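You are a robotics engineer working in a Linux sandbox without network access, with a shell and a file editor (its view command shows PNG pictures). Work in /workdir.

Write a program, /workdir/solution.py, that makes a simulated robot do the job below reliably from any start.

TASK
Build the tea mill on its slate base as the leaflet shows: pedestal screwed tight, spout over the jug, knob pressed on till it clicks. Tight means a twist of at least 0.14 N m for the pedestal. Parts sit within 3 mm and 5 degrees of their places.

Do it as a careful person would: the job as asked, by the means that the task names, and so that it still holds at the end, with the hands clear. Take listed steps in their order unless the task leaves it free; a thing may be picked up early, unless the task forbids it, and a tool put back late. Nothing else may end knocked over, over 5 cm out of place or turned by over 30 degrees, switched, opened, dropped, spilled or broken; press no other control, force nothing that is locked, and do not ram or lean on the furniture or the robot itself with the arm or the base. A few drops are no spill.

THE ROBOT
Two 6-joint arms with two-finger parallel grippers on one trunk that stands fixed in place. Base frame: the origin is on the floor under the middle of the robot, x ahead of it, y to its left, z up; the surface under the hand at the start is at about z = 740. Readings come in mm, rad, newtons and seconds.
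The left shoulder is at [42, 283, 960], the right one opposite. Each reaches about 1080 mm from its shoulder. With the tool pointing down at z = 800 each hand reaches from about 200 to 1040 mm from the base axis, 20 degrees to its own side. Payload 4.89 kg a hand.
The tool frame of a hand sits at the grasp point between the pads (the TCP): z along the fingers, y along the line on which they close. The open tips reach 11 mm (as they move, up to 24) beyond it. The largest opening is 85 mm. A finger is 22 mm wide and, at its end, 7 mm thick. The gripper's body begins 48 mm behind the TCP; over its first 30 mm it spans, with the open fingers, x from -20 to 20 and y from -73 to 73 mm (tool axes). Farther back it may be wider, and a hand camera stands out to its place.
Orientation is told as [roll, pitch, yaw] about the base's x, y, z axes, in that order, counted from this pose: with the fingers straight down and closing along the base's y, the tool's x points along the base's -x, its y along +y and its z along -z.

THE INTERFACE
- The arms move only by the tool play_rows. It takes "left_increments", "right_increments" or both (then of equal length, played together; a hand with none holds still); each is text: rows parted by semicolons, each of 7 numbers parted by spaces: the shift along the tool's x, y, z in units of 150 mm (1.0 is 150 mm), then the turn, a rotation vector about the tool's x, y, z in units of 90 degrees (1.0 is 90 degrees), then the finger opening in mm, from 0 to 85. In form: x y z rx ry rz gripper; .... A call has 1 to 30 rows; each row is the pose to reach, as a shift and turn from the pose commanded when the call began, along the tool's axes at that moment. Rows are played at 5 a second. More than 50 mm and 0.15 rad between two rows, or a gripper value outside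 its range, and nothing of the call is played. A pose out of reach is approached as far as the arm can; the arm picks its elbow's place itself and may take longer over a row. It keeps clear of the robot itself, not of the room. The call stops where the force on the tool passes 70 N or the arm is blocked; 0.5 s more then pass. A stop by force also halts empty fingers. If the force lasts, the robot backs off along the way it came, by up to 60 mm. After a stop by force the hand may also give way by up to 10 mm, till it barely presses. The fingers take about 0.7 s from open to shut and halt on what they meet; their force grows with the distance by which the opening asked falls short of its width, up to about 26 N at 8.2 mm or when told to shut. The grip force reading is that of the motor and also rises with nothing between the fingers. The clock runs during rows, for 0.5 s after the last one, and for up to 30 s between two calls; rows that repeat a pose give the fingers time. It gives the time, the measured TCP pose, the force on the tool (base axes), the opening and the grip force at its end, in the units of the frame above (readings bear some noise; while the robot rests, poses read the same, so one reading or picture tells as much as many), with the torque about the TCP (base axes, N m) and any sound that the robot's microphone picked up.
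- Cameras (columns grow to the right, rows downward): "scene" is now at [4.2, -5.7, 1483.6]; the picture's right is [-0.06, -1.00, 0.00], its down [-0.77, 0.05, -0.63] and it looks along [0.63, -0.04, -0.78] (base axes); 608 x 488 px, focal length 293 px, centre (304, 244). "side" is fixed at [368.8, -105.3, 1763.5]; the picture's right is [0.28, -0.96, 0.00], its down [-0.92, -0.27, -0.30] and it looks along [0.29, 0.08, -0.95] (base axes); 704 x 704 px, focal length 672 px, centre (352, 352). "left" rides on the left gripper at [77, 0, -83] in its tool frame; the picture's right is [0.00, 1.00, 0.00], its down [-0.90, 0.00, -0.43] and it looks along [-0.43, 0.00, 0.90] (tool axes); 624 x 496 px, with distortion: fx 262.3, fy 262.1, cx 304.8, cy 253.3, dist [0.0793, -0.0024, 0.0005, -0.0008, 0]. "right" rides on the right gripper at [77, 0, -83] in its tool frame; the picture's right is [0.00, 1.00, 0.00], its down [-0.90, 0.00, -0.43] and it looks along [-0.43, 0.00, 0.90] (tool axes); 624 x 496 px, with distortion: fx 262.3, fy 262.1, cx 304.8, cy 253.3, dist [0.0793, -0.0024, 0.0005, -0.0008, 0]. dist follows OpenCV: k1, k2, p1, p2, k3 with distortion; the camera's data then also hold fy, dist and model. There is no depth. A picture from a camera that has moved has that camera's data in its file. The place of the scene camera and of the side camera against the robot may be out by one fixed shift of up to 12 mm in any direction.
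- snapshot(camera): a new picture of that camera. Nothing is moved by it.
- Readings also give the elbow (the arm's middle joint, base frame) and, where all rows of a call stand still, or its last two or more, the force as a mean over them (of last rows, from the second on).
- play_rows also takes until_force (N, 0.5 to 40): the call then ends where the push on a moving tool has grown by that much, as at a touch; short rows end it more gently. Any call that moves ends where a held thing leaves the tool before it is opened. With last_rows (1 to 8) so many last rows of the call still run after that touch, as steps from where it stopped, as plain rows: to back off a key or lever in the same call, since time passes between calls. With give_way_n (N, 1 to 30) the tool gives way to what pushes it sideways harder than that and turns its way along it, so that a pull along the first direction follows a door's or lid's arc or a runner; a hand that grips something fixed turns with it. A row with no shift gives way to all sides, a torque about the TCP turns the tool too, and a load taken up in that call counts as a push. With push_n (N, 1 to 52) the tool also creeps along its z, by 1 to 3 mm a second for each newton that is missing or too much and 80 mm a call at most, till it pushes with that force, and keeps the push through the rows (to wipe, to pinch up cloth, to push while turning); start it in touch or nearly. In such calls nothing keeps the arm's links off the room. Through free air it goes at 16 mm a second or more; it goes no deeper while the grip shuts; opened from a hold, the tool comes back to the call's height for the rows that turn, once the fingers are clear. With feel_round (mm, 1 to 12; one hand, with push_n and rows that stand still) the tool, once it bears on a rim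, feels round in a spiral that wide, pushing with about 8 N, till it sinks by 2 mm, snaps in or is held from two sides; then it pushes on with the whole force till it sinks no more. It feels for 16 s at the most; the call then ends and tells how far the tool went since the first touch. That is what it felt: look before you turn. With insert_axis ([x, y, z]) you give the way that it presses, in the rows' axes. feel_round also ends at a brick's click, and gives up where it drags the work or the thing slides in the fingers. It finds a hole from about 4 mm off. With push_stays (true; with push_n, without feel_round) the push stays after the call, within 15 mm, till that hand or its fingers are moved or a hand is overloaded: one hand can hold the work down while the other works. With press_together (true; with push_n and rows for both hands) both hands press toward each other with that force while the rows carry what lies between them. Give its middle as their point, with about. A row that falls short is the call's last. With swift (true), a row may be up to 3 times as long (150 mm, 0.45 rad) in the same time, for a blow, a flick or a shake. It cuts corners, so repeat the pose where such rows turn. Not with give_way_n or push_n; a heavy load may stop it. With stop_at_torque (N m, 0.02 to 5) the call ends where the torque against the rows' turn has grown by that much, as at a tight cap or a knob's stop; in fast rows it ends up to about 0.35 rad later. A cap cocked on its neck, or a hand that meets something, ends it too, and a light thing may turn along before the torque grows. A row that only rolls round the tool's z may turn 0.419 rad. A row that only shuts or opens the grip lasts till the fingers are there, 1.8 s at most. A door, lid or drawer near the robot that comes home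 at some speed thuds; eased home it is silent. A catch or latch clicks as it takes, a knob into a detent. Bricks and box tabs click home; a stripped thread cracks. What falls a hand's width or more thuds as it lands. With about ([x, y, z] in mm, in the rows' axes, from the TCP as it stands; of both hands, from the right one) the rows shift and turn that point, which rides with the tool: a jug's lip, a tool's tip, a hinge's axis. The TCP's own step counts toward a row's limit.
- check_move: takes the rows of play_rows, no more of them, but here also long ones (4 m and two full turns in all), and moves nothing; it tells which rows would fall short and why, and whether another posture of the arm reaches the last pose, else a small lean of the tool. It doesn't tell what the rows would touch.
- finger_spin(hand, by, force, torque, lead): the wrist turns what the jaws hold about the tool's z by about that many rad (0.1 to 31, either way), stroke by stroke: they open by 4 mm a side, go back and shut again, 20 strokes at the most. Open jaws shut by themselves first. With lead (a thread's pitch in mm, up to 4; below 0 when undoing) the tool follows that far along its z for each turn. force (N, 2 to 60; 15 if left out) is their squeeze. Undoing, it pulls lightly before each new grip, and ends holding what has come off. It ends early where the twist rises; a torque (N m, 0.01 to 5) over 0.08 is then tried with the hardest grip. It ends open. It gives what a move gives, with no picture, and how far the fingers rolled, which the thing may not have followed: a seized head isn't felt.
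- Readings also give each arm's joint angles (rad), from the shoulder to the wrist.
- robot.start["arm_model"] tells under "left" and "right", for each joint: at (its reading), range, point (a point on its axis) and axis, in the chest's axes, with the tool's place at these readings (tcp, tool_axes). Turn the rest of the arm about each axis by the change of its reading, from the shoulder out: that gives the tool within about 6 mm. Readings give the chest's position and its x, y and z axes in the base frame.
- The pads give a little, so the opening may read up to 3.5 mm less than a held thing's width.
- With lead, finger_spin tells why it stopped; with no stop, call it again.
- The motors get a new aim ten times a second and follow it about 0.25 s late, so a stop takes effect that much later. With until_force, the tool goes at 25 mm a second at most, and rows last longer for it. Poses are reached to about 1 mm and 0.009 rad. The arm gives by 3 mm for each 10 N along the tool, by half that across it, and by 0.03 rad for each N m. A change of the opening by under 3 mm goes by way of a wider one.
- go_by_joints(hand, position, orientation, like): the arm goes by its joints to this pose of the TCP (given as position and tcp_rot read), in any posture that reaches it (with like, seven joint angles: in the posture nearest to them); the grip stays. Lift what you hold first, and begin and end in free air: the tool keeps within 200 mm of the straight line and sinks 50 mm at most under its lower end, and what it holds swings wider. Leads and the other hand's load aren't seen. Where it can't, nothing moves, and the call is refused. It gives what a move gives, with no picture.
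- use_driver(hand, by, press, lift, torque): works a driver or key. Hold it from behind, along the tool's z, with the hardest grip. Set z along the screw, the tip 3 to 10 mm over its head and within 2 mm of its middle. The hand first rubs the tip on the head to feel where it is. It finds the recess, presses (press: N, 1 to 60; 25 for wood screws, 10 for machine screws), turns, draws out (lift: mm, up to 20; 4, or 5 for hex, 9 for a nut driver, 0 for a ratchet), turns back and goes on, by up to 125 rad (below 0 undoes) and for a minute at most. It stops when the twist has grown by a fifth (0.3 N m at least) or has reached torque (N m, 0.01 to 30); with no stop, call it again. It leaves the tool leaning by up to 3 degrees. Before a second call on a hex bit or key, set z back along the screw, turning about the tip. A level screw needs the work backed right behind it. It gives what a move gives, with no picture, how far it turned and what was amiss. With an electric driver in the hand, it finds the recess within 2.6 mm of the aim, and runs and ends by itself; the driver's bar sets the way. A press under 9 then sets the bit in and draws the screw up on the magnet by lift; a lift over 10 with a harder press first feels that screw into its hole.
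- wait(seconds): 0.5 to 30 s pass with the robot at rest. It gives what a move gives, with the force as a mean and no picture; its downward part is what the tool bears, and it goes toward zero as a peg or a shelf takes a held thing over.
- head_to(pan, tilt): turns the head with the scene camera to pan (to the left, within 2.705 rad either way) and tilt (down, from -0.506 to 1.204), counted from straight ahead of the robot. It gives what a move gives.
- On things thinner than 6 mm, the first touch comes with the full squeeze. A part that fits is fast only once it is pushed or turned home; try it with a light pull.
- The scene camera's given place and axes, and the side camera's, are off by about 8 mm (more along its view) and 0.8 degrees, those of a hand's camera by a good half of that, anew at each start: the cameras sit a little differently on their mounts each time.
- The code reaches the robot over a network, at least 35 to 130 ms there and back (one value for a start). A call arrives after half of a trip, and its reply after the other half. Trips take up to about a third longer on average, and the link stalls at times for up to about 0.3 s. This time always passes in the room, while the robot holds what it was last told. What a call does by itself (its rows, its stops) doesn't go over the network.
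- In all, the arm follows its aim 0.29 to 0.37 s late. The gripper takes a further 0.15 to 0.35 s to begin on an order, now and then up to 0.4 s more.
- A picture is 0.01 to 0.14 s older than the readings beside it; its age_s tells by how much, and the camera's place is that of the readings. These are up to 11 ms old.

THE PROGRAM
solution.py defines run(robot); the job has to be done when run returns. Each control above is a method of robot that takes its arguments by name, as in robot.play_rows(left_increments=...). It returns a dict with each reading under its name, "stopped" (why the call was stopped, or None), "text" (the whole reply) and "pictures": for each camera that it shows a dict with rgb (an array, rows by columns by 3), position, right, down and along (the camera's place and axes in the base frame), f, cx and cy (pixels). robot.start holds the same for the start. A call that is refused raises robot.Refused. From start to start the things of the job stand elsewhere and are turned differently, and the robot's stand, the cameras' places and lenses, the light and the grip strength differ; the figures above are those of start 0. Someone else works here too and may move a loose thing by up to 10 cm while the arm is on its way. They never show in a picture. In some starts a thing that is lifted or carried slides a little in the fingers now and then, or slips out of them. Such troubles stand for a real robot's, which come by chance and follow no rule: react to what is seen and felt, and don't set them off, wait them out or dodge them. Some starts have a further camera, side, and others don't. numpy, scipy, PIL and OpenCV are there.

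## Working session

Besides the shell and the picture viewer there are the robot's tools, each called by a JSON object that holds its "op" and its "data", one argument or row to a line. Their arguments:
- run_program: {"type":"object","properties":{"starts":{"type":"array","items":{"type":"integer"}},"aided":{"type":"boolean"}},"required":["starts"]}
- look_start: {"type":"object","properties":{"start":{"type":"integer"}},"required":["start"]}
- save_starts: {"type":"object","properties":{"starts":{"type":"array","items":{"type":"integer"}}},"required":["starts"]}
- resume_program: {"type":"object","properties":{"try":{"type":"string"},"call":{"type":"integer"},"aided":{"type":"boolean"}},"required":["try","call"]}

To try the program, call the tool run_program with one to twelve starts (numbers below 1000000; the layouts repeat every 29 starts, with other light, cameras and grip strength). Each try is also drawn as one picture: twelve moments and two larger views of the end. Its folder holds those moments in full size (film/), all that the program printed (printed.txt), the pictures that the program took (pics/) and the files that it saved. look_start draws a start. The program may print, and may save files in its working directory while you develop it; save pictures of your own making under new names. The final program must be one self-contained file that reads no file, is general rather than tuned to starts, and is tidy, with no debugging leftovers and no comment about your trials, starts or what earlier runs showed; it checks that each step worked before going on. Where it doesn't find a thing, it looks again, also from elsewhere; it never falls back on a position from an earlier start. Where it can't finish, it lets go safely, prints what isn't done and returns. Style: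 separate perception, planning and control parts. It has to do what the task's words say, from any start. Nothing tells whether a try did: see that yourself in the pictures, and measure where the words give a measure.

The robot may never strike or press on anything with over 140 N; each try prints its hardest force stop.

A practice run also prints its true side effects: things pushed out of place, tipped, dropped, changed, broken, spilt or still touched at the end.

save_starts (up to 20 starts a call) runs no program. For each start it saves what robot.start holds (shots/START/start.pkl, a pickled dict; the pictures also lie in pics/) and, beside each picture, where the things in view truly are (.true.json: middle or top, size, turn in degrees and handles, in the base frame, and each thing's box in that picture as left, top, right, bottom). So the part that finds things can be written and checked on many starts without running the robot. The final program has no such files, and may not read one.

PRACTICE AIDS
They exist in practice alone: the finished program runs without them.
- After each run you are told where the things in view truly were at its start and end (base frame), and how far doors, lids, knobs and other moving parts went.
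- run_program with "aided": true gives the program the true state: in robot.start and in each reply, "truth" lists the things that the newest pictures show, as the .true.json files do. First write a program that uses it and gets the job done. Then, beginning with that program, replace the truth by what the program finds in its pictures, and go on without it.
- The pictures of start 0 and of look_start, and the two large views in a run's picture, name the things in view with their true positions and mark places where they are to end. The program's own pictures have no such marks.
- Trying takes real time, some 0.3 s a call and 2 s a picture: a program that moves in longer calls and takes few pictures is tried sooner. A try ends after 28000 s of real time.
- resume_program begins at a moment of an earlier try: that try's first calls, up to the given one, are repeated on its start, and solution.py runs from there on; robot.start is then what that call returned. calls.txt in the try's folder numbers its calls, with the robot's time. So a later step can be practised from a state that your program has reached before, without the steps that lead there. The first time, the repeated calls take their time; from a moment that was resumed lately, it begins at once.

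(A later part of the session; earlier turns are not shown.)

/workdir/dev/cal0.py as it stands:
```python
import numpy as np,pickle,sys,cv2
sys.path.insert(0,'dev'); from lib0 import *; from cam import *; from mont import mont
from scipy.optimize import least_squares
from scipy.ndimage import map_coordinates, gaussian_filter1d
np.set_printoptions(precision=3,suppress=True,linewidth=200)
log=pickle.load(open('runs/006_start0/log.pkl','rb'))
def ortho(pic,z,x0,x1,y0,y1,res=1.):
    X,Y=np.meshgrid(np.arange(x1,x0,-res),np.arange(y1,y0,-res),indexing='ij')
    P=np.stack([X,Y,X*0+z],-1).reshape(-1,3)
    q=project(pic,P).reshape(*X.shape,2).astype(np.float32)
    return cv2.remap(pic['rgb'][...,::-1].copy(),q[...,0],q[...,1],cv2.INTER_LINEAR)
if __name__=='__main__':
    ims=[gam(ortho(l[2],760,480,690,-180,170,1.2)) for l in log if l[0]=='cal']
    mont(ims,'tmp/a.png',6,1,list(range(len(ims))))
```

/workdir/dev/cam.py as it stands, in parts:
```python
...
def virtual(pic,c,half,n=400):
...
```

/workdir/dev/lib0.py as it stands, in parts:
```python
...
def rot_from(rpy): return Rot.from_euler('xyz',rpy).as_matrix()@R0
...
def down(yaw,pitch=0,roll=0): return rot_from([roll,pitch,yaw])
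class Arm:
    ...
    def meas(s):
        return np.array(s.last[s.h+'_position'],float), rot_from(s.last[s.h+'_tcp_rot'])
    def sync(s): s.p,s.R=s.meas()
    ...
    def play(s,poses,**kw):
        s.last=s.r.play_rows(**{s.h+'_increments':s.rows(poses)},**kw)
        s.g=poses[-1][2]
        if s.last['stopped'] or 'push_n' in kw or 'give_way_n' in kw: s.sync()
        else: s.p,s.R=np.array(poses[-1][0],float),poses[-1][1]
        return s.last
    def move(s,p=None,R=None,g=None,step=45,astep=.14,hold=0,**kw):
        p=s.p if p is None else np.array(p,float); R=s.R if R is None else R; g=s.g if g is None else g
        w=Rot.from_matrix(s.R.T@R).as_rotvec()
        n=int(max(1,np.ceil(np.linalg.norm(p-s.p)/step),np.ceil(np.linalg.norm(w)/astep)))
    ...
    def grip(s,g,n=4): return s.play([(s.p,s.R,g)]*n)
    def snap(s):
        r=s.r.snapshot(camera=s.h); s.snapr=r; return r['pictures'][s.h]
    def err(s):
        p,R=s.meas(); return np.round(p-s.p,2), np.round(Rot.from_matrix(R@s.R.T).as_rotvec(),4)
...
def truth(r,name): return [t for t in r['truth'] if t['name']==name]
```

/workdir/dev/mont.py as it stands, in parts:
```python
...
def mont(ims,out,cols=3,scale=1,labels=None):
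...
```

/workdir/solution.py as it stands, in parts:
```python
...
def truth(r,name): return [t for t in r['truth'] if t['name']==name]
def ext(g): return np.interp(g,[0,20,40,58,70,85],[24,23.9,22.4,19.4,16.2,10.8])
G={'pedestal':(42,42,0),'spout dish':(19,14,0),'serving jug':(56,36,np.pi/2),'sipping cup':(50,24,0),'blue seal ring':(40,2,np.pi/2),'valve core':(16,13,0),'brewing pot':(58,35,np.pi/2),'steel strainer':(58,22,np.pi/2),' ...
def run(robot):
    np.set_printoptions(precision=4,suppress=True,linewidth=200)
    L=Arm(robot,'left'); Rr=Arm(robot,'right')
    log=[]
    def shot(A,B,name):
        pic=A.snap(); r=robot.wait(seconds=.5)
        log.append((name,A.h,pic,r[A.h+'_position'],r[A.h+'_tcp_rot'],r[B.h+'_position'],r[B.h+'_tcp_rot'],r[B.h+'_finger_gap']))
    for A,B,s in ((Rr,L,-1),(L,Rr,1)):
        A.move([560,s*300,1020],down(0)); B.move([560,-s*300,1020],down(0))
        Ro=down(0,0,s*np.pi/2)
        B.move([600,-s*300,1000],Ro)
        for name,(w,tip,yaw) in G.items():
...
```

View /workdir/runs/007_start0/film.png

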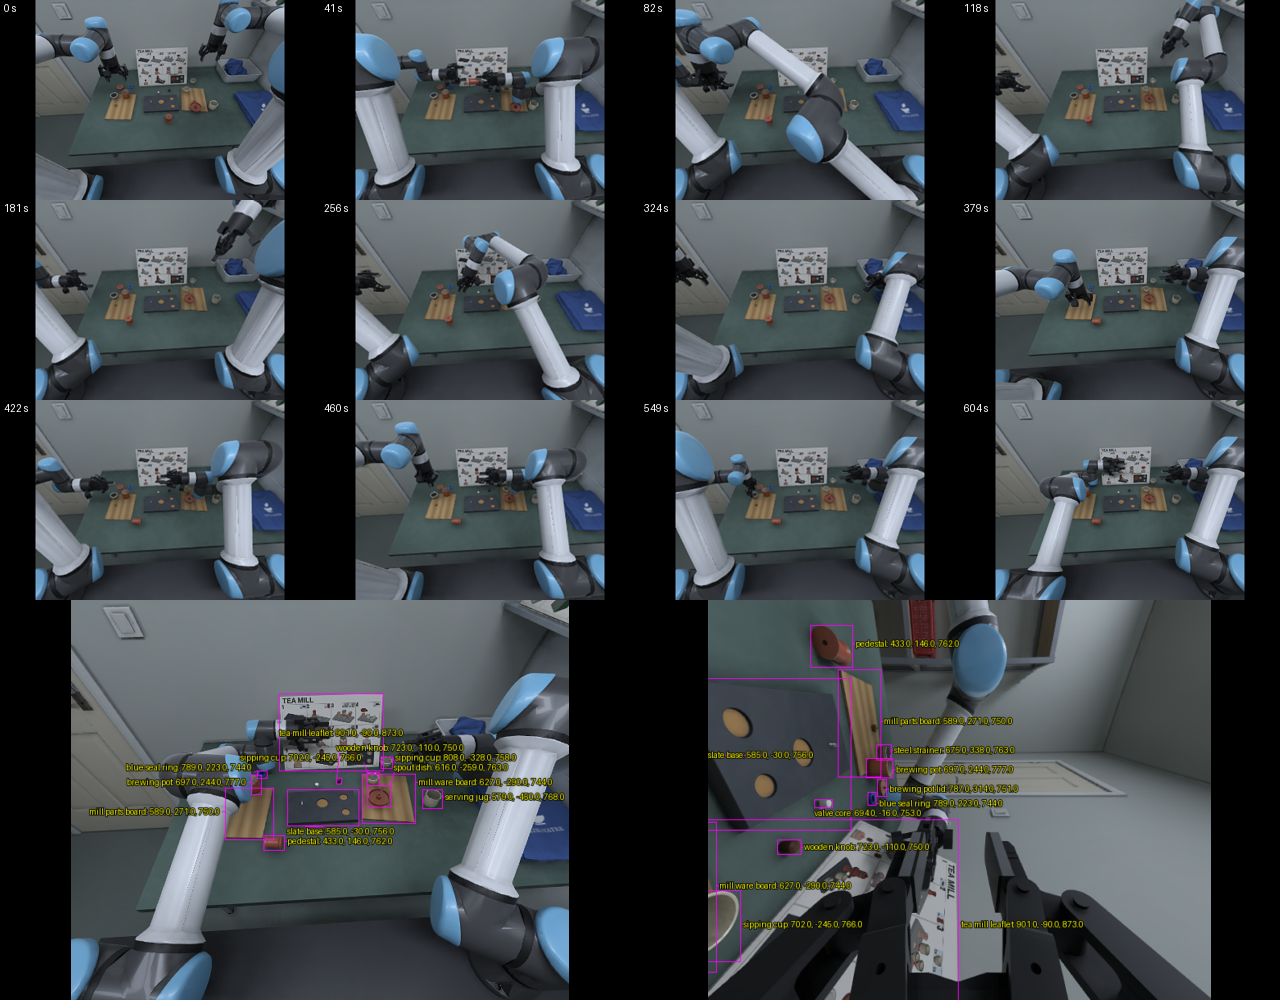

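```bash
cd /workdir; cat > dev/v.py <<'EOF'
import numpy as np,pickle,sys
log=pickle.load(open('runs/007_start0/log.pkl','rb'))
for l in log[:14]: print(l[0],l[1],l[3:])
EOF
python3 dev/v.py
```

```text
pedestal before right ([436.9, -73.6, 803.5], [0.0, 0.0, 0.0], [436.9, -73.6, 803.5], [0.0, 0.0, 0.0], 61.8)
pedestal own right ([558.0, -21.0, 1000.4], [0.0, 0.0, 0.0], [558.0, -21.0, 1000.4], [0.0, 0.0, 0.0], 43.7)
pedestal side left ([630.9, 41.5, 970.0], [-1.571, 0.002, -0.002], [558.0, -21.1, 999.9], [0.0, 0.0, 0.002], 43.7)
pedestal side2 left ([631.1, 89.2, 970.1], [-1.571, 0.002, -0.002], [560.5, -20.1, 999.6], [0.003, 0.0, 1.567], 43.7)
pedestal below left ([636.9, 74.5, 997.9], [-1.571, 0.002, -0.002], [560.1, -19.7, 999.8], [1.551, 0.002, 0.003], 43.7)
pedestal below2 left ([570.1, 84.4, 999.2], [-1.571, 0.002, -0.002], [559.9, -19.6, 999.7], [1.551, 0.002, 0.003], 43.7)
spout dish before right ([474.9, -40.2, 884.5], [1.545, -0.012, -0.003], [474.9, -40.2, 884.5], [1.545, -0.012, -0.003], 38.7)
spout dish own right ([450.1, 393.3, 1087.2], [0.239, -0.003, -0.009], [450.1, 393.3, 1087.2], [0.239, -0.003, -0.009], 0.2)
spout dish side left ([602.3, 277.3, 998.8], [-1.571, 0.002, -0.002], [449.9, 393.6, 1087.1], [0.241, -0.003, -0.009], 0.2)
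spout dish side2 left ([604.1, 324.2, 997.9], [-1.571, 0.002, -0.002], [449.1, 391.7, 1088.0], [-0.004, -0.237, 1.557], 0.2)
spout dish below left ([607.0, 279.0, 1022.9], [-1.571, 0.002, -0.002], [449.0, 391.9, 1088.2], [1.806, -0.004, -0.016], 0.2)
spout dish below2 left ([542.2, 290.9, 1021.6], [-1.571, 0.002, -0.002], [449.1, 391.8, 1088.1], [1.806, -0.002, -0.016], 0.2)
serving jug before right ([559.8, -393.2, 900.2], [0.461, -0.293, 1.121], [559.8, -393.2, 900.2], [0.461, -0.293, 1.121], 76.2)
serving jug own right ([671.1, -294.7, 1089.1], [0.542, -0.003, 0.6], [671.1, -294.7, 1089.1], [0.542, -0.003, 0.6], 0.0)
```

```bash
cd /workdir; cat > dev/v.py <<'EOF'
import cv2,numpy as np,pickle,sys,json
sys.path.insert(0,'dev'); from mont import mont; from cam import *; from lib0 import *
log=pickle.load(open('runs/007_start0/log.pkl','rb'))
ims=[];lab=[]
for l in log[:6]:
    c=np.array(l[5])+rot_from(l[6])@[0,0,30]
    ims.append(gam(virtual(l[2],c,55,450))); lab.append(l[0])
mont(ims,'tmp/a.png',3,1,lab)
EOF
python3 dev/v.py
```

```text
(no output)
```

View /workdir/tmp/a.png

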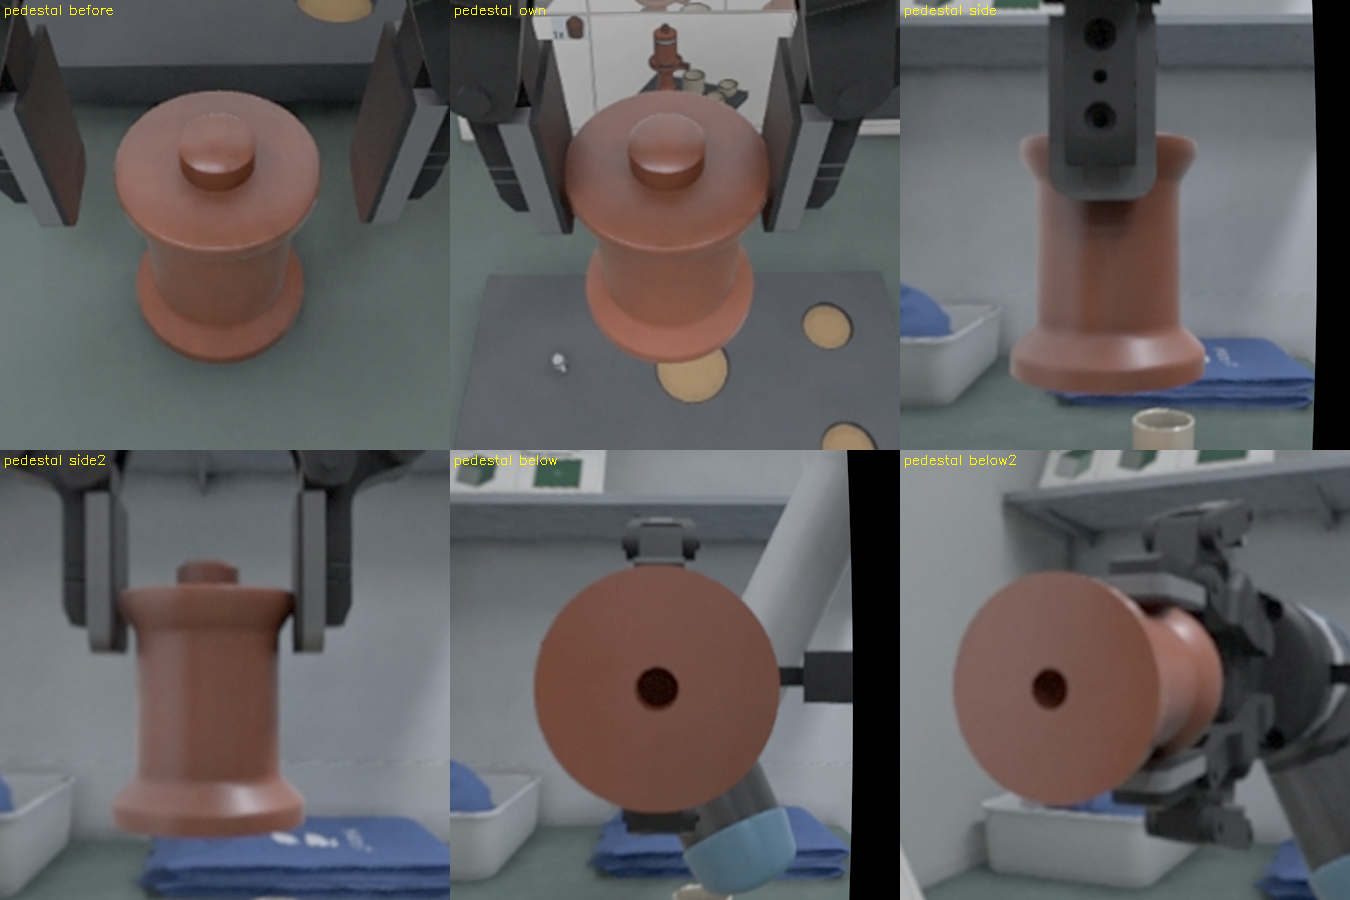

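```bash
cd /workdir; cat > dev/v.py <<'EOF'
from cal0 import *
M={'right':np.array([-1.559,-0.023,0.323,0.006,0.003,0.003]),'left':np.array([-2.399,-0.651,-2.574,0.007,-0.001,-0.002])}
def fix(l):
    pic=dict(l[2]); m=M[l[1]]; C=np.stack([pic['right'],pic['down'],pic['along']],1)
    R=rot_from(l[4]); p=l[3]+R@np.array([76.8,0,-83.4])
    pic['position']=p+C@m[:3]; C=C@Rot.from_rotvec(m[3:]).as_matrix(); pic['right'],pic['down'],pic['along']=C.T
    return pic
if __name__=='__main__':
    log5=pickle.load(open('runs/005_start0/log.pkl','rb'))
    ims=[]
    a=np.linspace(0,2*np.pi,16,endpoint=False)
    def draw(pic,c,half,circles):
        n=400; im=gam(virtual(pic,c,half,n))
        ax=np.array(c,float)-pic['position']; d=np.linalg.norm(ax); ax/=d
        r=np.cross(ax,[0,0,1.]) if abs(ax[2])<.97 else np.cross(ax,pic['down']); r/=np.linalg.norm(r); dn=np.cross(ax,r)
        for (x,y,z,rad,col) in circles:
            P=np.c_[x+rad*np.cos(a),y+rad*np.sin(a),z+0*a]-pic['position']
            u=(P@r/(P@ax)*d/half+1)*(n-1)/2; v=(P@dn/(P@ax)*d/half+1)*(n-1)/2
            for p in zip(u,v): cv2.circle(im,(int(p[0]*8),int(p[1]*8)),10,col,-1,cv2.LINE_AA,3)
        return im
    for k in (9,10,11,12,18):
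        pic=fix(log5[k])
        ims.append(draw(pic,np.array([597,48,765.]),16,[(597,48,760,4,(0,0,255)),(597,48,772,4,(0,255,0))]))
    for k in (9,10,11,12,18):
        pic=fix(log5[k])
        ims.append(draw(pic,np.array([597,-33,758.]),30,[(597,-33,760,22.5,(0,0,255)),(597,-33,756,21,(0,255,0))]))
    mont(ims,'tmp/a.png',5,.9)
EOF
python3 dev/v.py
```

```text
(no output)
```

View /workdir/tmp/a.png

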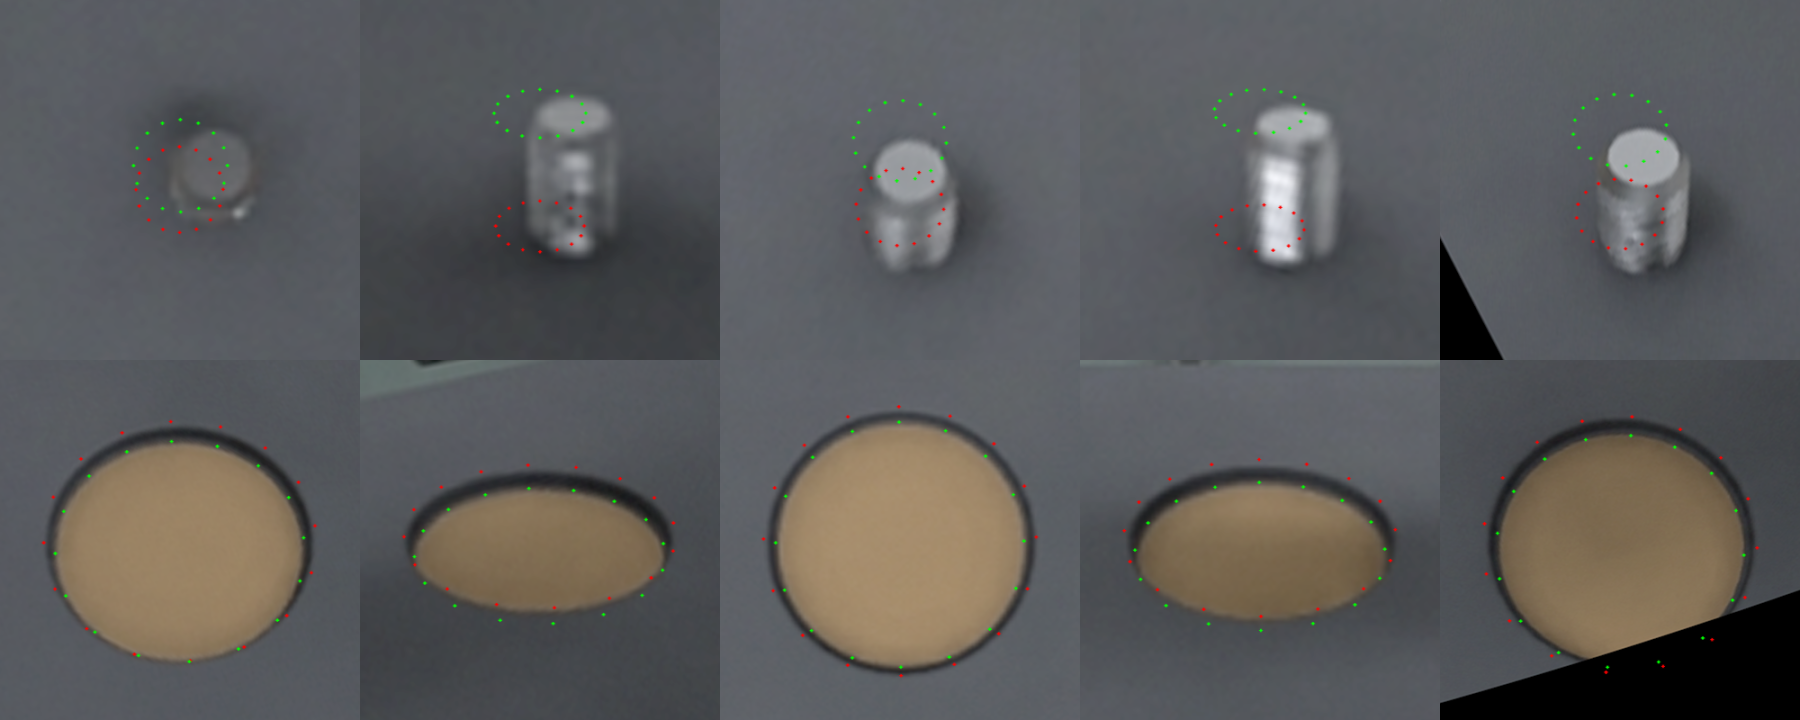

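```bash
cd /workdir; python3 - <<'EOF'
s=open('dev/lib0.py').read()
s=s.replace("""        else: s.p,s.R=np.array(poses[-1][0],float),poses[-1][1]
""","""        else:
            s.p,s.R=np.array(poses[-1][0],float),poses[-1][1]
            e=s.err()
            if np.linalg.norm(e[0])>8 or np.linalg.norm(e[1])>.05: print('DEVIATION',e,s.last['text']); raise SystemError('deviation')
""")
s+='''
def ext(g): return np.interp(g,[0,20,40,58,70,85],[24,23.9,22.4,19.4,16.2,10.8])
def brief(A,tag):
    r=A.last; h=A.h
    extra=[l for l in r['text'].split('\\n') if not l.startswith(('left_','right_','chest','head','clock','left joints','right joints'))]
    print(tag,'t',r['clock'],'p',r[h+'_position'],r[h+'_tcp_rot'],'F',r[h+'_wrist_force'],'M',r[h+'_moment'],'gap',r[h+'_finger_gap'],extra)
def fine(A,p,tol=.45):
    for k in range(4):
        e=(np.array(p)-A.meas()[0])*[1,1,0]
        if np.linalg.norm(e)<tol: break
        A.move(A.p+e*.8)
'''
open('dev/lib0.py','w').write(s)
EOF
cat > dev/e5.py <<'EOF'
G={'pedestal':(44,42),'spout dish':(19,14),'serving jug':(56,36),'sipping cup':(50,22),'blue seal ring':(40,1.5),'valve core':(16,13),'brewing pot':(58,35),'steel strainer':(58,23),'brewing pot lid':(58,6),'wooden knob':(20,4)}
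def run(robot):
    np.set_printoptions(precision=3,suppress=True,linewidth=200)
    L=Arm(robot,'left'); Rr=Arm(robot,'right')
    log=[]
    def shot(A,name):
        pic=A.snap(); log.append((name,A.h,pic,A.last[A.h+'_position'],A.last[A.h+'_tcp_rot'],A.last[A.h+'_finger_gap'],A.snapr['truth']))
        return A.snapr
    L.move([450,450,1050]); 
    def base(A,u,v):
        t=truth(A.snapr,'slate base')[0]; a=np.radians(t['yaw'])
        return np.array(t['centre'][:2])+[np.cos(a)*u-np.sin(a)*v,np.sin(a)*u+np.cos(a)*v],a
    def pick(A,name,yaw,near=None,off=0):
        w,tip=G[name]
        ts=truth(robot.start,name); t=ts[near or 0]; c=np.array(t['centre'])
        A.move([A.p[0],A.p[1],max(A.p[2],980)])
        A.move([c[0],c[1],980],down(yaw),g=min(85,w+18)); A.move([c[0],c[1],t['foot_top_z'][1]+50],hold=1)
        t=min(truth(shot(A,name+' above'),name),key=lambda t:np.linalg.norm(t['centre']-c)); c=np.array(t['centre'])
        a=np.radians(t['yaw']); c[:2]-=off*np.array([np.cos(a),np.sin(a)])
        z=t['foot_top_z'][0]+tip+ext(w)
        A.move([c[0],c[1],A.p[2]]); A.move([c[0],c[1],z],step=15); fine(A,c)
        shot(A,name+' before'); A.grip(0,1); brief(A,name+' grip'); h=A.meas()[0][2]-t['foot_top_z'][0]
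        A.move([c[0],c[1],980]); brief(A,' lifted')
        return h,a
    def place(A,name,h,uv,zs,yaw,clear,f=5):
        xy,a=base(A,*uv)
        A.move([*xy,A.p[2]],down(yaw),hold=1); shot(A,name+' carried'); xy,a=base(A,*uv)
        A.move([*xy,zs+h+clear+4],step=25,hold=1); fine(A,[*xy,0]); shot(A,name+' over'); brief(A,f' over {xy}')
        A.move(A.p-[0,0,clear+9],step=3,until_force=f); brief(A,' down'); print('   bottom at',A.meas()[0][2]-h)
        if A.meas()[0][2]-h>zs+3 and name!='pedestal':
            A.play([(A.p,A.R,0)]*2,push_n=8,feel_round=4); brief(A,' feel'); print('   bottom at',A.meas()[0][2]-h)
    def release(A,name):
        A.grip(min(85,G[name][0]+10),1); A.sync(); brief(A,' open'); A.move(A.p+[0,0,60],hold=1); r=shot(A,name+' after'); print('  TRUE',[(t['centre'],t['foot_top_z'],t['yaw'],t['tilt']) for t in truth(r,name)])
    try:
        A=Rr
        h,_=pick(A,'pedestal',0); place(A,'pedestal',h,(-75,12),759,0,13)
        A.play([(A.p,A.R,0)]*3,push_n=6); brief(A,' push'); print('   bottom at',A.meas()[0][2]-h)
        for k in range(8):
            A.last=robot.finger_spin(hand='right',by=12,force=20,torque=.2,lead=1.25); A.sync(); A.g=A.last['right_finger_gap']; brief(A,' spin')
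            r=shot(A,'spun'); print('  TRUE',[(t['centre'],t['foot_top_z'],t['yaw'],t['tilt']) for t in truth(r,'pedestal')])
            if A.last['stopped'] or truth(r,'pedestal')[0]['foot_top_z'][0]<759.5: break
        release(A,'pedestal')
        h,_=pick(A,'serving jug',1.2); place(A,'serving jug',h,(3,12),755.5,1.57,4); release(A,'serving jug')
        h,_=pick(A,'sipping cup',0,0); place(A,'sipping cup',h,(88,37),755.5,0,4); release(A,'sipping cup')
        h,_=pick(A,'sipping cup',0,1); place(A,'sipping cup',h,(88,-37),755.5,0,4); release(A,'sipping cup')
        h,a=pick(A,'spout dish',1.0,off=11); place(A,'spout dish',h,(-75,12),816,1.0+base(A,0,0)[1]-a,7); release(A,'spout dish')
        A.move([450,-450,1050],down(0)); A=L
        h,_=pick(A,'blue seal ring',0); place(A,'blue seal ring',h,(-75,12),825,0,24); release(A,'blue seal ring')
        h,_=pick(A,'valve core',0); place(A,'valve core',h,(-75,12),837,0,11); release(A,'valve core')
        h,_=pick(A,'brewing pot',-1.2); place(A,'brewing pot',h,(-75,12),833,0,31); release(A,'brewing pot')
        h,_=pick(A,'steel strainer',0); place(A,'steel strainer',h,(-75,12),869,0,24); release(A,'steel strainer')
        h,_=pick(A,'brewing pot lid',0); place(A,'brewing pot lid',h,(-75,12),895,0,7); release(A,'brewing pot lid')
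        h,_=pick(A,'wooden knob',0); place(A,'wooden knob',h,(-75,12),908,0,11)
        for f in (8,14,20,26):
            A.play([(A.p,A.R,0)]*5,push_n=f); brief(A,' push'); print('   bottom at',A.meas()[0][2]-h)
            if 'click' in A.last['text']: break
        release(A,'wooden knob')
        A.move([500,300,1050])
    finally: pickle.dump(log,open('log.pkl','wb'))
EOF
cat dev/lib0.py dev/e5.py > solution.py
```

```text
(no output)
```

{"op": "run_program", "data": {
  "starts": [0],
  "aided": true
}}

```text
start 0: the program crashed; ended at 477 s after 249 calls; force stops 0; side effects: none; picture: runs/008_start0/film.png
truly, at the start (base frame, mm): slate base middle [585.0, -30.0, 756.0], turned -90.0 degrees; spout dish middle [534.0, -283.0, 763.0], turned -4.0 degrees; blue seal ring middle [789.0, 223.0, 744.0], turned 165.0 degrees; valve core middle [694.0, -16.0, 753.0], turned 131.0 degrees; brewing pot middle [676.0, 245.0, 777.0], turned 140.0 degrees; steel strainer middle [671.0, 338.0, 763.0], turned -105.0 degrees; brewing pot lid middle [788.0, 314.0, 751.0], turned -179.0 degrees; serving jug middle [525.0, -409.0, 768.0], turned 1.0 degrees; sipping cup middle [697.0, -246.0, 766.0], turned 170.0 degrees; sipping cup middle [808.0, -328.0, 758.0], turned -99.0 degrees; pedestal middle [437.0, -74.0, 772.0], turned 149.0 degrees; wooden knob middle [723.0, -110.0, 750.0], turned 10.0 degrees; mill parts board middle [585.0, 272.0, 750.0], turned -95.0 degrees; mill ware board middle [620.0, -291.0, 744.0], turned -98.0 degrees; tea mill leaflet middle [890.0, -62.0, 873.0], turned -89.0 degrees
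truly, at the end (base frame, mm): slate base middle [585.0, -30.0, 756.0], turned -90.0 degrees; spout dish middle [599.0, 34.0, 832.0], turned -80.0 degrees; blue seal ring middle [598.0, 45.0, 833.0], turned 171.0 degrees; valve core middle [598.0, 45.0, 849.0], turned 131.0 degrees; brewing pot middle [598.0, 46.0, 866.0], turned -141.0 degrees; steel strainer middle [597.0, 46.0, 889.0], turned -102.0 degrees; brewing pot lid middle [597.0, 47.0, 909.0], turned -176.0 degrees; serving jug middle [598.0, -32.0, 784.0], turned 25.0 degrees; sipping cup middle [623.0, -118.0, 774.0], turned 169.0 degrees; sipping cup middle [549.0, -117.0, 774.0], turned -99.0 degrees; pedestal middle [596.0, 45.0, 792.0], turned 156.0 degrees; wooden knob middle [597.0, 47.0, 922.0], turned 15.0 degrees; mill parts board middle [585.0, 272.0, 750.0], turned -95.0 degrees; tea mill leaflet middle [890.0, -62.0, 873.0], turned -89.0 degrees; mill ware board middle [620.0, -291.0, 744.0], turned -98.0 degrees; folded blue work t-shirt middle [489.0, -764.0, 769.0], turned -89.0 degrees
[-0.02, 0.01, -0.06] gap 20.1 []
   bottom at 909.3000000000001
 push t 471.9 p [596.2, 46.9, 936.0] [-0.004, -0.007, 0.014] F [-1.8, -1.4, 19.3] M [-0.04, 0.08, -0.01] gap 20.1 []
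   bottom at 907.6
 push t 473.6 p [596.4, 46.8, 936.0] [-0.004, -0.007, 0.014] F [-3.0, -1.2, 24.9] M [0.01, 0.12, -0.03] gap 20.1 []
   bottom at 907.6
 open t 475.3 p [597.2, 46.9, 936.0] [-0.002, -0.007, 0.014] F [-0.9, 0.2, 0.4] M [-0.03, -0.02, 0.01] gap 29.5 []
DEVIATION (array([ -1.6,   2.6, -11.3]), array([-0.   ,  0.006, -0.   ])) clock: 476.6
left_position: [595.6, 49.5, 984.7]
left_tcp_rot: [-0.002, -0.001, 0.014]
left_wrist_force: [-0.9, -0.2, 0.1]
left_moment: [0.0, -0.02, 0.01]
left_finger_gap: 29.5
left_gripper_force: 0.1
left_joint angles: [0.398, 0.4, 0.0, 1.496, 1.899, 1.569, 0.412]
left_elbow: [212.4, 348.8, 1349.3]
right_position: [450.6, -451.7, 1049.7]
right_tcp_rot: [0.0, 0.003, -0.003]
right_wrist_force: [0.6, -0.2, 0.2]
right_moment: [-0.04, 0.02, 0.0]
right_finger_gap: 29.4
right_gripper_force: 0.0
right_joint angles: [-0.429, -0.274, 0.0, 2.042, 1.765, 1.573, -0.424]
right_elbow: [-40.7, -365.4, 1369.2]
left joints allow a turn about the tool's z of: [3.316, -2.618]
chest position: [-0.0, -0.2, 959.9]
chest axes: [[1.0, 0.0, 0.0], [0.0, 1.0, 0.0], [0.0, 0.0, 1.0]]
head pan, tilt: [-0.063, 0.888]
Traceback (most recent call last):
  File "solution.py", line 117, in run
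    release(A,'wooden knob')
    ~~~~~~~^^^^^^^^^^^^^^^^^
  File "solution.py", line 93, in release
    A.grip(min(85,G[name][0]+10),1); A.sync(); brief(A,' open'); A.move(A.p+[0,0,60],hold=1); r=shot(A,name+' after'); print('  TRUE',[(t['centre'],t['foot_top_z'],t['yaw'],t['tilt']) for t in truth(r,name)])
                                                                 ~~~~~~^^^^^^^^^^^^^^^^^^^^^
  File "solution.py", line 35, in move
    r=s.play(P[:20 if len(P)>20 and np.linalg.norm(w)>2.5 else 30],**kw); P=P[20 if len(P)>20 and np.linalg.norm(w)>2.5 else 30:]
  File "solution.py", line 26, in play
    if np.linalg.norm(e[0])>8 or np.linalg.norm(e[1])>.05: print('DEVIATION',e,s.last['text']); raise SystemError('deviation')
                                                                                                ^^^^^^^^^^^^^^^^^^^^^^^^^^^^^^
SystemError: deviation
```

```bash
cd /workdir; grep -v STOP runs/008_start0/printed.txt | cut -c1-420 | sed 's/; the commanded pose now lies.*//; s/the force on the tool changed by as much as was asked/TOUCH/' | head -70
```

```text
pedestal grip t 11.9 p [437.2, -73.7, 804.1] [0.0, 0.0, 0.0] F [-0.1, 0.4, -0.1] M [0.01, -0.01, 0.01] gap 43.3 []
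 lifted t 13.4 p [434.9, -75.6, 980.5] [0.0, 0.0, 0.0] F [0.2, 0.2, -1.2] M [-0.01, 0.02, -0.02] gap 43.3 []
 over [597.  45.] t 19.2 p [596.6, 44.9, 840.2] [0.0, 0.0, 0.002] F [-0.3, 0.0, -1.6] M [0.01, -0.04, 0.0] gap 43.3 []
 down t 21.1 p [596.9, 45.2, 829.2] [0.0, 0.0, 0.002] F [-0.4, 0.0, -3.5] M [0.02, 0.01, 0.02] gap 43.3 ["stopped in row 6 (right hand): TOUCH
   bottom at 765.1
 push t 22.4 p [596.9, 45.1, 829.2] [0.0, 0.0, 0.0] F [-2.0, 2.3, 6.1] M [-0.06, 0.07, -0.04] gap 43.3 []
   bottom at 765.1
 spin t 74.9 p [596.3, 45.0, 827.6] [0.012, -0.002, 0.565] F [0.1, 0.5, -0.2] M [0.01, 0.02, -0.02] gap 64.8 ['fingers rolled: 12.008', 'strokes: 6']
  TRUE [([596.0, 45.0, 794.0], [763.0, 826.0], -178.0, 0)]
 spin t 120.7 p [596.1, 45.2, 825.0] [0.002, 0.007, -2.014] F [-0.2, 0.7, 0.1] M [-0.04, -0.03, 0.02] gap 64.8 ['fingers rolled: 12.008', 'strokes: 5']
  TRUE [([596.0, 45.0, 792.0], [760.0, 824.0], -145.0, 0)]
 spin t 145.2 p [596.2, 45.4, 825.1] [-0.002, -0.011, 1.154] F [0.0, 0.8, -0.4] M [0.01, -0.02, -0.01] gap 64.8 ['fingers rolled: 0.698', 'strokes: 2', 'stopped: the twist at the wrist rose to the torque asked for']
  TRUE [([596.0, 45.0, 792.0], [760.0, 824.0], 156.0, 0)]
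 open t 146.6 p [596.2, 45.4, 825.1] [-0.002, -0.011, 1.154] F [-0.4, -0.3, 0.4] M [0.02, -0.03, -0.02] gap 53.8 []
  TRUE [([596.0, 45.0, 792.0], [760.0, 824.0], 156.0, 0)]
serving jug grip t 159.4 p [468.7, -410.0, 796.7] [0.0, -0.002, 1.201] F [-0.1, -0.9, -0.6] M [0.05, -0.01, 0.03] gap 55.1 []
 lifted t 161.1 p [468.0, -411.2, 979.5] [0.002, -0.002, 1.201] F [0.5, -0.3, -0.9] M [-0.03, 0.01, -0.01] gap 55.1 []
 over [597. -33.] t 167.2 p [596.9, -33.3, 820.7] [0.0, -0.003, 1.569] F [0.3, -0.1, -1.4] M [-0.01, -0.01, -0.03] gap 55.1 []
 down t 168.7 p [596.6, -33.3, 816.8] [0.0, -0.004, 1.567] F [0.0, 0.3, 0.2] M [-0.03, 0.04, 0.01] gap 55.1 ["stopped in row 3 (right hand): TOUCH
   bottom at 760.0999999999999
 feel t 185.9 p [598.3, -29.6, 811.7] [0.005, -0.004, 1.646] F [-10.3, 0.9, 6.6] M [0.17, 0.44, 0.12] gap 54.9 ['the right tool went since the first touch: [1.8, 3.6, -4.9]']
   bottom at 755.0
 open t 187.7 p [598.4, -29.8, 811.8] [0.007, -0.004, 1.644] F [0.5, 0.7, -0.7] M [0.02, -0.01, 0.01] gap 65.9 []
  TRUE [([598.0, -32.0, 784.0], [756.0, 812.0], 25.0, 0)]
sipping cup grip t 203.2 p [696.4, -246.5, 792.1] [-0.004, -0.016, -0.005] F [0.8, -1.0, -0.3] M [-0.01, 0.03, 0.01] gap 48.5 []
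 lifted t 204.9 p [696.4, -246.5, 980.4] [-0.004, -0.014, -0.005] F [-0.2, -0.7, -0.2] M [0.02, -0.01, 0.0] gap 48.5 []
 over [ 622. -118.] t 209.9 p [621.9, -118.2, 806.9] [-0.004, -0.016, -0.005] F [0.1, -0.5, -1.4] M [0.0, -0.02, 0.04] gap 48.5 []
 down t 211.5 p [622.8, -118.3, 800.0] [-0.004, -0.016, -0.005] F [-0.5, 0.6, 0.1] M [0.01, -0.02, -0.03] gap 48.5 ["stopped in row 4 (right hand): TOUCH
   bottom at 755.9
 open t 212.8 p [622.8, -118.3, 799.9] [-0.004, -0.016, -0.005] F [-0.3, -0.5, 0.4] M [0.01, -0.02, 0.0] gap 60.3 []
  TRUE [([623.0, -118.0, 774.0], [756.0, 792.0], 169.0, 0), ([808.0, -328.0, 758.0], [740.0, 776.0], -99.0, 0)]
sipping cup grip t 224.6 p [808.1, -327.9, 784.6] [0.004, -0.002, 0.005] F [-0.4, -0.1, -0.3] M [-0.06, -0.01, 0.01] gap 48.7 []
 lifted t 226.3 p [809.0, -323.7, 980.2] [0.004, 0.0, 0.005] F [0.1, 0.9, -0.1] M [-0.01, -0.01, 0.06] gap 48.7 []
 over [ 548. -118.] t 233.1 p [548.3, -117.9, 807.2] [0.004, -0.002, 0.005] F [-0.5, 0.2, -0.2] M [-0.03, -0.02, 0.02] gap 48.7 []
 down t 234.8 p [548.9, -116.7, 800.3] [0.002, -0.002, 0.005] F [-0.2, -0.2, 0.2] M [-0.03, -0.03, 0.02] gap 48.7 ["stopped in row 5 (right hand): TOUCH
   bottom at 755.6999999999999
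 open t 236.1 p [548.8, -116.6, 800.2] [0.002, -0.002, 0.005] F [-0.2, 0.3, 0.1] M [0.0, 0.0, -0.03] gap 60.0 []
  TRUE [([623.0, -118.0, 774.0], [756.0, 792.0], 169.0, 0), ([549.0, -117.0, 774.0], [756.0, 792.0], -99.0, 0)]
spout dish grip t 250.0 p [522.1, -282.7, 787.1] [0.0, -0.003, 0.997] F [0.5, 0.3, 0.0] M [-0.01, 0.0, -0.03] gap 20.1 []
 lifted t 251.7 p [524.4, -282.1, 982.7] [0.0, -0.002, 0.997] F [0.6, 0.5, -1.5] M [0.02, 0.04, -0.03] gap 20.1 []
 over [597.  45.] t 257.7 p [597.1, 45.0, 866.2] [0.003, -0.003, -0.504] F [0.4, -0.7, -0.5] M [0.02, 0.03, 0.04] gap 20.1 []
 down t 259.4 p [596.8, 44.7, 861.4] [0.003, -0.002, -0.504] F [0.3, 0.3, -0.9] M [0.04, 0.04, 0.01] gap 20.1 ["stopped in row 5 (right hand): TOUCH
   bottom at 822.3
 feel t 261.9 p [595.7, 44.5, 855.6] [0.004, -0.009, -0.504] F [-1.0, 0.7, 0.9] M [-0.02, 0.04, 0.02] gap 20.1 ['the right tool went since the first touch: [-1.3, 0.7, -5.3]', 'stopped in row 2 (right hand): it sank and bears again, or is held from two sides; the commanded pose is now the measured one']
   bottom at 816.5
 open t 263.2 p [595.7, 44.5, 855.6] [0.004, -0.009, -0.506] F [-0.2, -0.8, 0.4] M [-0.02, 0.01, -0.02] gap 29.4 []
  TRUE [([597.0, 34.0, 832.0], [816.0, 847.0], -87.0, 0)]
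blue seal ring grip t 277.9 p [788.6, 223.2, 763.3] [0.0, 0.0, 0.0] F [0.0, 0.0, -0.2] M [0.03, 0.04, 0.01] gap 38.4 []
 lifted t 279.6 p [788.6, 224.3, 980.3] [0.0, 0.002, 0.002] F [-0.5, 0.5, -0.8] M [-0.01, 0.0, -0.02] gap 38.4 []
 over [597.  45.] t 287.2 p [596.3, 44.9, 875.7] [0.0, 0.0, 0.0] F [-0.1, -0.3, -0.3] M [0.01, -0.02, -0.02] gap 38.4 []
 down t 290.0 p [596.9, 44.6, 851.8] [0.0, 0.0, 0.0] F [-1.0, -0.2, 0.5] M [0.05, -0.01, 0.07] gap 38.4 ["stopped in row 10 (left hand): TOUCH
   bottom at 828.5
 feel t 297.0 p [594.0, 43.9, 852.0] [0.003, -0.011, 0.003] F [1.5, 0.6, 0.8] M [0.0, -0.01, -0.01] gap 38.4 ['the left tool went since the first touch: [-2.8, -0.8, 0.2]', 'stopped in row 2 (left hand): it sank and bears again, or is held from two sides; the commanded pose is now the measured one']
   bottom at 828.7
 open t 298.3 p [594.0, 43.9, 851.9] [0.003, -0.011, 0.003] F [0.1, 0.2, 0.0] M [0.0, 0.01, 0.03] gap 49.2 []
  TRUE [([595.0, 44.0, 833.0], [829.0, 837.0], 166.0, 0)]
valve core grip t 308.5 p [693.8, -16.0, 777.5] [-0.002, 0.0, 0.004] F [0.0, 0.1, 0.1] M [0.03, -0.03, 0.0] gap 16.0 []
 lifted t 310.2 p [694.3, -15.5, 980.0] [-0.002, 0.002, 0.004] F [1.0, -0.5, -1.4] M [0.02, 0.03, 0.0] gap 15.5 []
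 over [597.  45.] t 313.5 p [596.9, 44.8, 890.8] [-0.002, 0.0, 0.004] F [0.1, 0.4, -0.4] M [-0.03, 0.0, 0.02] gap 15.5 []
 down t 315.9 p [597.0, 44.3, 873.4] [-0.002, 0.0, 0.004] F [-0.3, 0.2, 0.1] M [0.0, 0.02, -0.01] gap 15.5 ["stopped in row 7 (left hand): TOUCH
   bottom at 835.9
 open t 317.2 p [597.0, 44.3, 873.4] [-0.002, 0.0, 0.004] F [0.5, 0.3, 0.6] M [-0.01, -0.01, 0.01] gap 25.7 []
  TRUE [([597.0, 44.0, 849.0], [836.0, 862.0], 126.0, 0)]
brewing pot grip t 332.0 p [676.8, 245.5, 802.1] [0.0, 0.0, -1.208] F [0.0, -0.3, 0.0] M [0.05, 0.03, 0.0] gap 57.7 []
 lifted t 333.5 p [676.1, 244.0, 979.8] [-0.002, 0.0, -1.208] F [0.3, 0.4, -1.2] M [-0.03, 0.03, -0.01] gap 56.7 []
 over [597.  45.] t 339.6 p [596.8, 45.3, 921.2] [-0.001, 0.0, -0.007] F [0.5, -0.2, -1.0] M [0.02, 0.0, -0.02] gap 56.7 []
 down t 342.7 p [597.2, 46.3, 895.8] [-0.001, 0.0, -0.007] F [0.2, 0.3, -1.0] M [-0.01, -0.03, -0.01] gap 56.7 ["stopped in row 12 (left hand): TOUCH
   bottom at 841.6999999999999
 feel t 360.0 p [598.3, 47.3, 894.3] [0.002, 0.002, 0.009] F [-5.3, -1.4, 9.1] M [-0.01, 0.19, 0.0] gap 56.7 ['the left tool went since the first touch: [1.4, 1.1, -1.2]']
   bottom at 840.1999999999999
```

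```bash
cd /workdir; grep -v STOP runs/008_start0/printed.txt | cut -c1-420 | sed 's/; the commanded pose.*//; s/the force on the tool changed by as much as was asked/TOUCH/; s/ M \[[^]]*\]//' | sed -n 71,110p
cat > dev/v.py <<'EOF'
import cv2,numpy as np,pickle,sys,json
sys.path.insert(0,'dev'); from mont import mont; from cam import *; from lib0 import *
log=pickle.load(open('runs/008_start0/log.pkl','rb'))
L=[l for l in log if l[0].endswith('over') or l[0].endswith('after')]
L=[l for i,l in enumerate(L) if i not in (6,7)]
mont([gam(l[2]['rgb'][::-1,::-1,::-1])[60:360,160:470] for l in L],'tmp/a.png',6,1,[l[0] for l in L])
EOF
python3 dev/v.py
```

```text
 open t 362.3 p [598.2, 47.2, 894.4] [0.002, 0.002, 0.009] F [0.0, -0.3, 0.1] gap 68.4 []
  TRUE [([597.0, 47.0, 866.0], [837.0, 895.0], -145.0, 0)]
steel strainer grip t 374.4 p [670.9, 338.2, 787.2] [0.006, 0.002, 0.0] F [-0.1, -0.2, 0.3] gap 57.2 []
 lifted t 376.1 p [674.4, 336.6, 975.5] [0.004, 0.002, 0.0] F [1.3, -0.1, -0.2] gap 57.2 []
 over [597.  45.] t 383.3 p [597.2, 44.7, 932.4] [0.002, 0.0, 0.0] F [-0.4, 0.7, 0.4] gap 57.2 []
 down t 385.8 p [597.5, 45.6, 914.7] [0.002, 0.0, 0.0] F [0.6, 0.0, 0.5] gap 57.2 ["stopped in row 8 (left hand): TOUCH
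   bottom at 875.5
 feel t 403.1 p [595.6, 45.6, 914.2] [-0.012, -0.005, -0.014] F [2.2, -2.4, 8.2] gap 57.2 ['the left tool went since the first touch: [-2.0, 0.3, -0.1]']
   bottom at 875.0
 open t 404.9 p [595.6, 45.6, 914.1] [-0.012, -0.003, -0.014] F [0.4, -0.5, -0.8] gap 68.3 []
  TRUE [([596.0, 45.0, 889.0], [873.0, 904.0], -105.0, 0)]
brewing pot lid grip t 417.6 p [788.2, 314.2, 764.6] [0.012, 0.004, -0.005] F [-0.2, -0.2, -0.3] gap 58.2 []
 lifted t 419.3 p [788.6, 315.0, 980.0] [0.012, 0.005, -0.005] F [0.0, 0.2, -1.1] gap 58.2 []
 over [597.  45.] t 426.7 p [597.2, 45.7, 926.0] [0.012, 0.004, -0.005] F [-0.3, -0.6, -0.7] gap 58.2 []
 down t 428.3 p [597.5, 45.2, 922.6] [0.012, 0.004, -0.005] F [-0.2, 1.1, 0.5] gap 58.2 ["stopped in row 4 (left hand): TOUCH
   bottom at 898.0
 open t 429.9 p [597.4, 45.2, 922.5] [0.012, 0.004, -0.005] F [0.0, 0.3, -0.4] gap 68.8 []
  TRUE [([597.0, 45.0, 909.0], [898.0, 920.0], -179.0, 0)]
wooden knob grip t 440.7 p [722.6, -109.6, 768.4] [0.002, 0.002, 0.003] F [0.1, 0.2, -0.4] gap 20.1 []
 lifted t 442.4 p [721.8, -109.7, 978.6] [0.0, -0.002, 0.004] F [1.2, 0.5, -0.2] gap 20.1 []
 over [597.  45.] t 447.6 p [596.8, 45.4, 952.7] [0.0, -0.003, 0.004] F [-0.7, 0.9, -0.5] gap 20.1 []
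 down t 449.5 p [596.1, 45.4, 941.6] [0.0, -0.005, 0.003] F [0.4, -0.6, 0.0] gap 20.1 ['heard: snap', "stopped in row 6 (left hand): TOUCH
   bottom at 913.2
 feel t 466.8 p [595.5, 47.2, 938.3] [-0.005, -0.002, 0.014] F [-0.9, -2.0, 6.7] gap 20.1 ['the left tool went since the first touch: [-0.8, 1.3, -3.3]']
   bottom at 909.9
 push t 468.5 p [595.7, 47.4, 938.2] [-0.005, -0.005, 0.014] F [0.1, -2.0, 7.3] gap 20.1 []
   bottom at 909.8000000000001
 push t 470.2 p [595.9, 47.2, 937.7] [-0.005, -0.005, 0.014] F [-2.0, -1.8, 12.9] gap 20.1 []
   bottom at 909.3000000000001
 push t 471.9 p [596.2, 46.9, 936.0] [-0.004, -0.007, 0.014] F [-1.8, -1.4, 19.3] gap 20.1 []
   bottom at 907.6
 push t 473.6 p [596.4, 46.8, 936.0] [-0.004, -0.007, 0.014] F [-3.0, -1.2, 24.9] gap 20.1 []
   bottom at 907.6
 open t 475.3 p [597.2, 46.9, 936.0] [-0.002, -0.007, 0.014] F [-0.9, 0.2, 0.4] gap 29.5 []
DEVIATION (array([ -1.6,   2.6, -11.3]), array([-0.   ,  0.006, -0.   ])) clock: 476.6
left_position: [595.6, 49.5, 984.7]
left_tcp_rot: [-0.002, -0.001, 0.014]
left_wrist_force: [-0.9, -0.2, 0.1]
left_moment: [0.0, -0.02, 0.01]
left_finger_gap: 29.5
```

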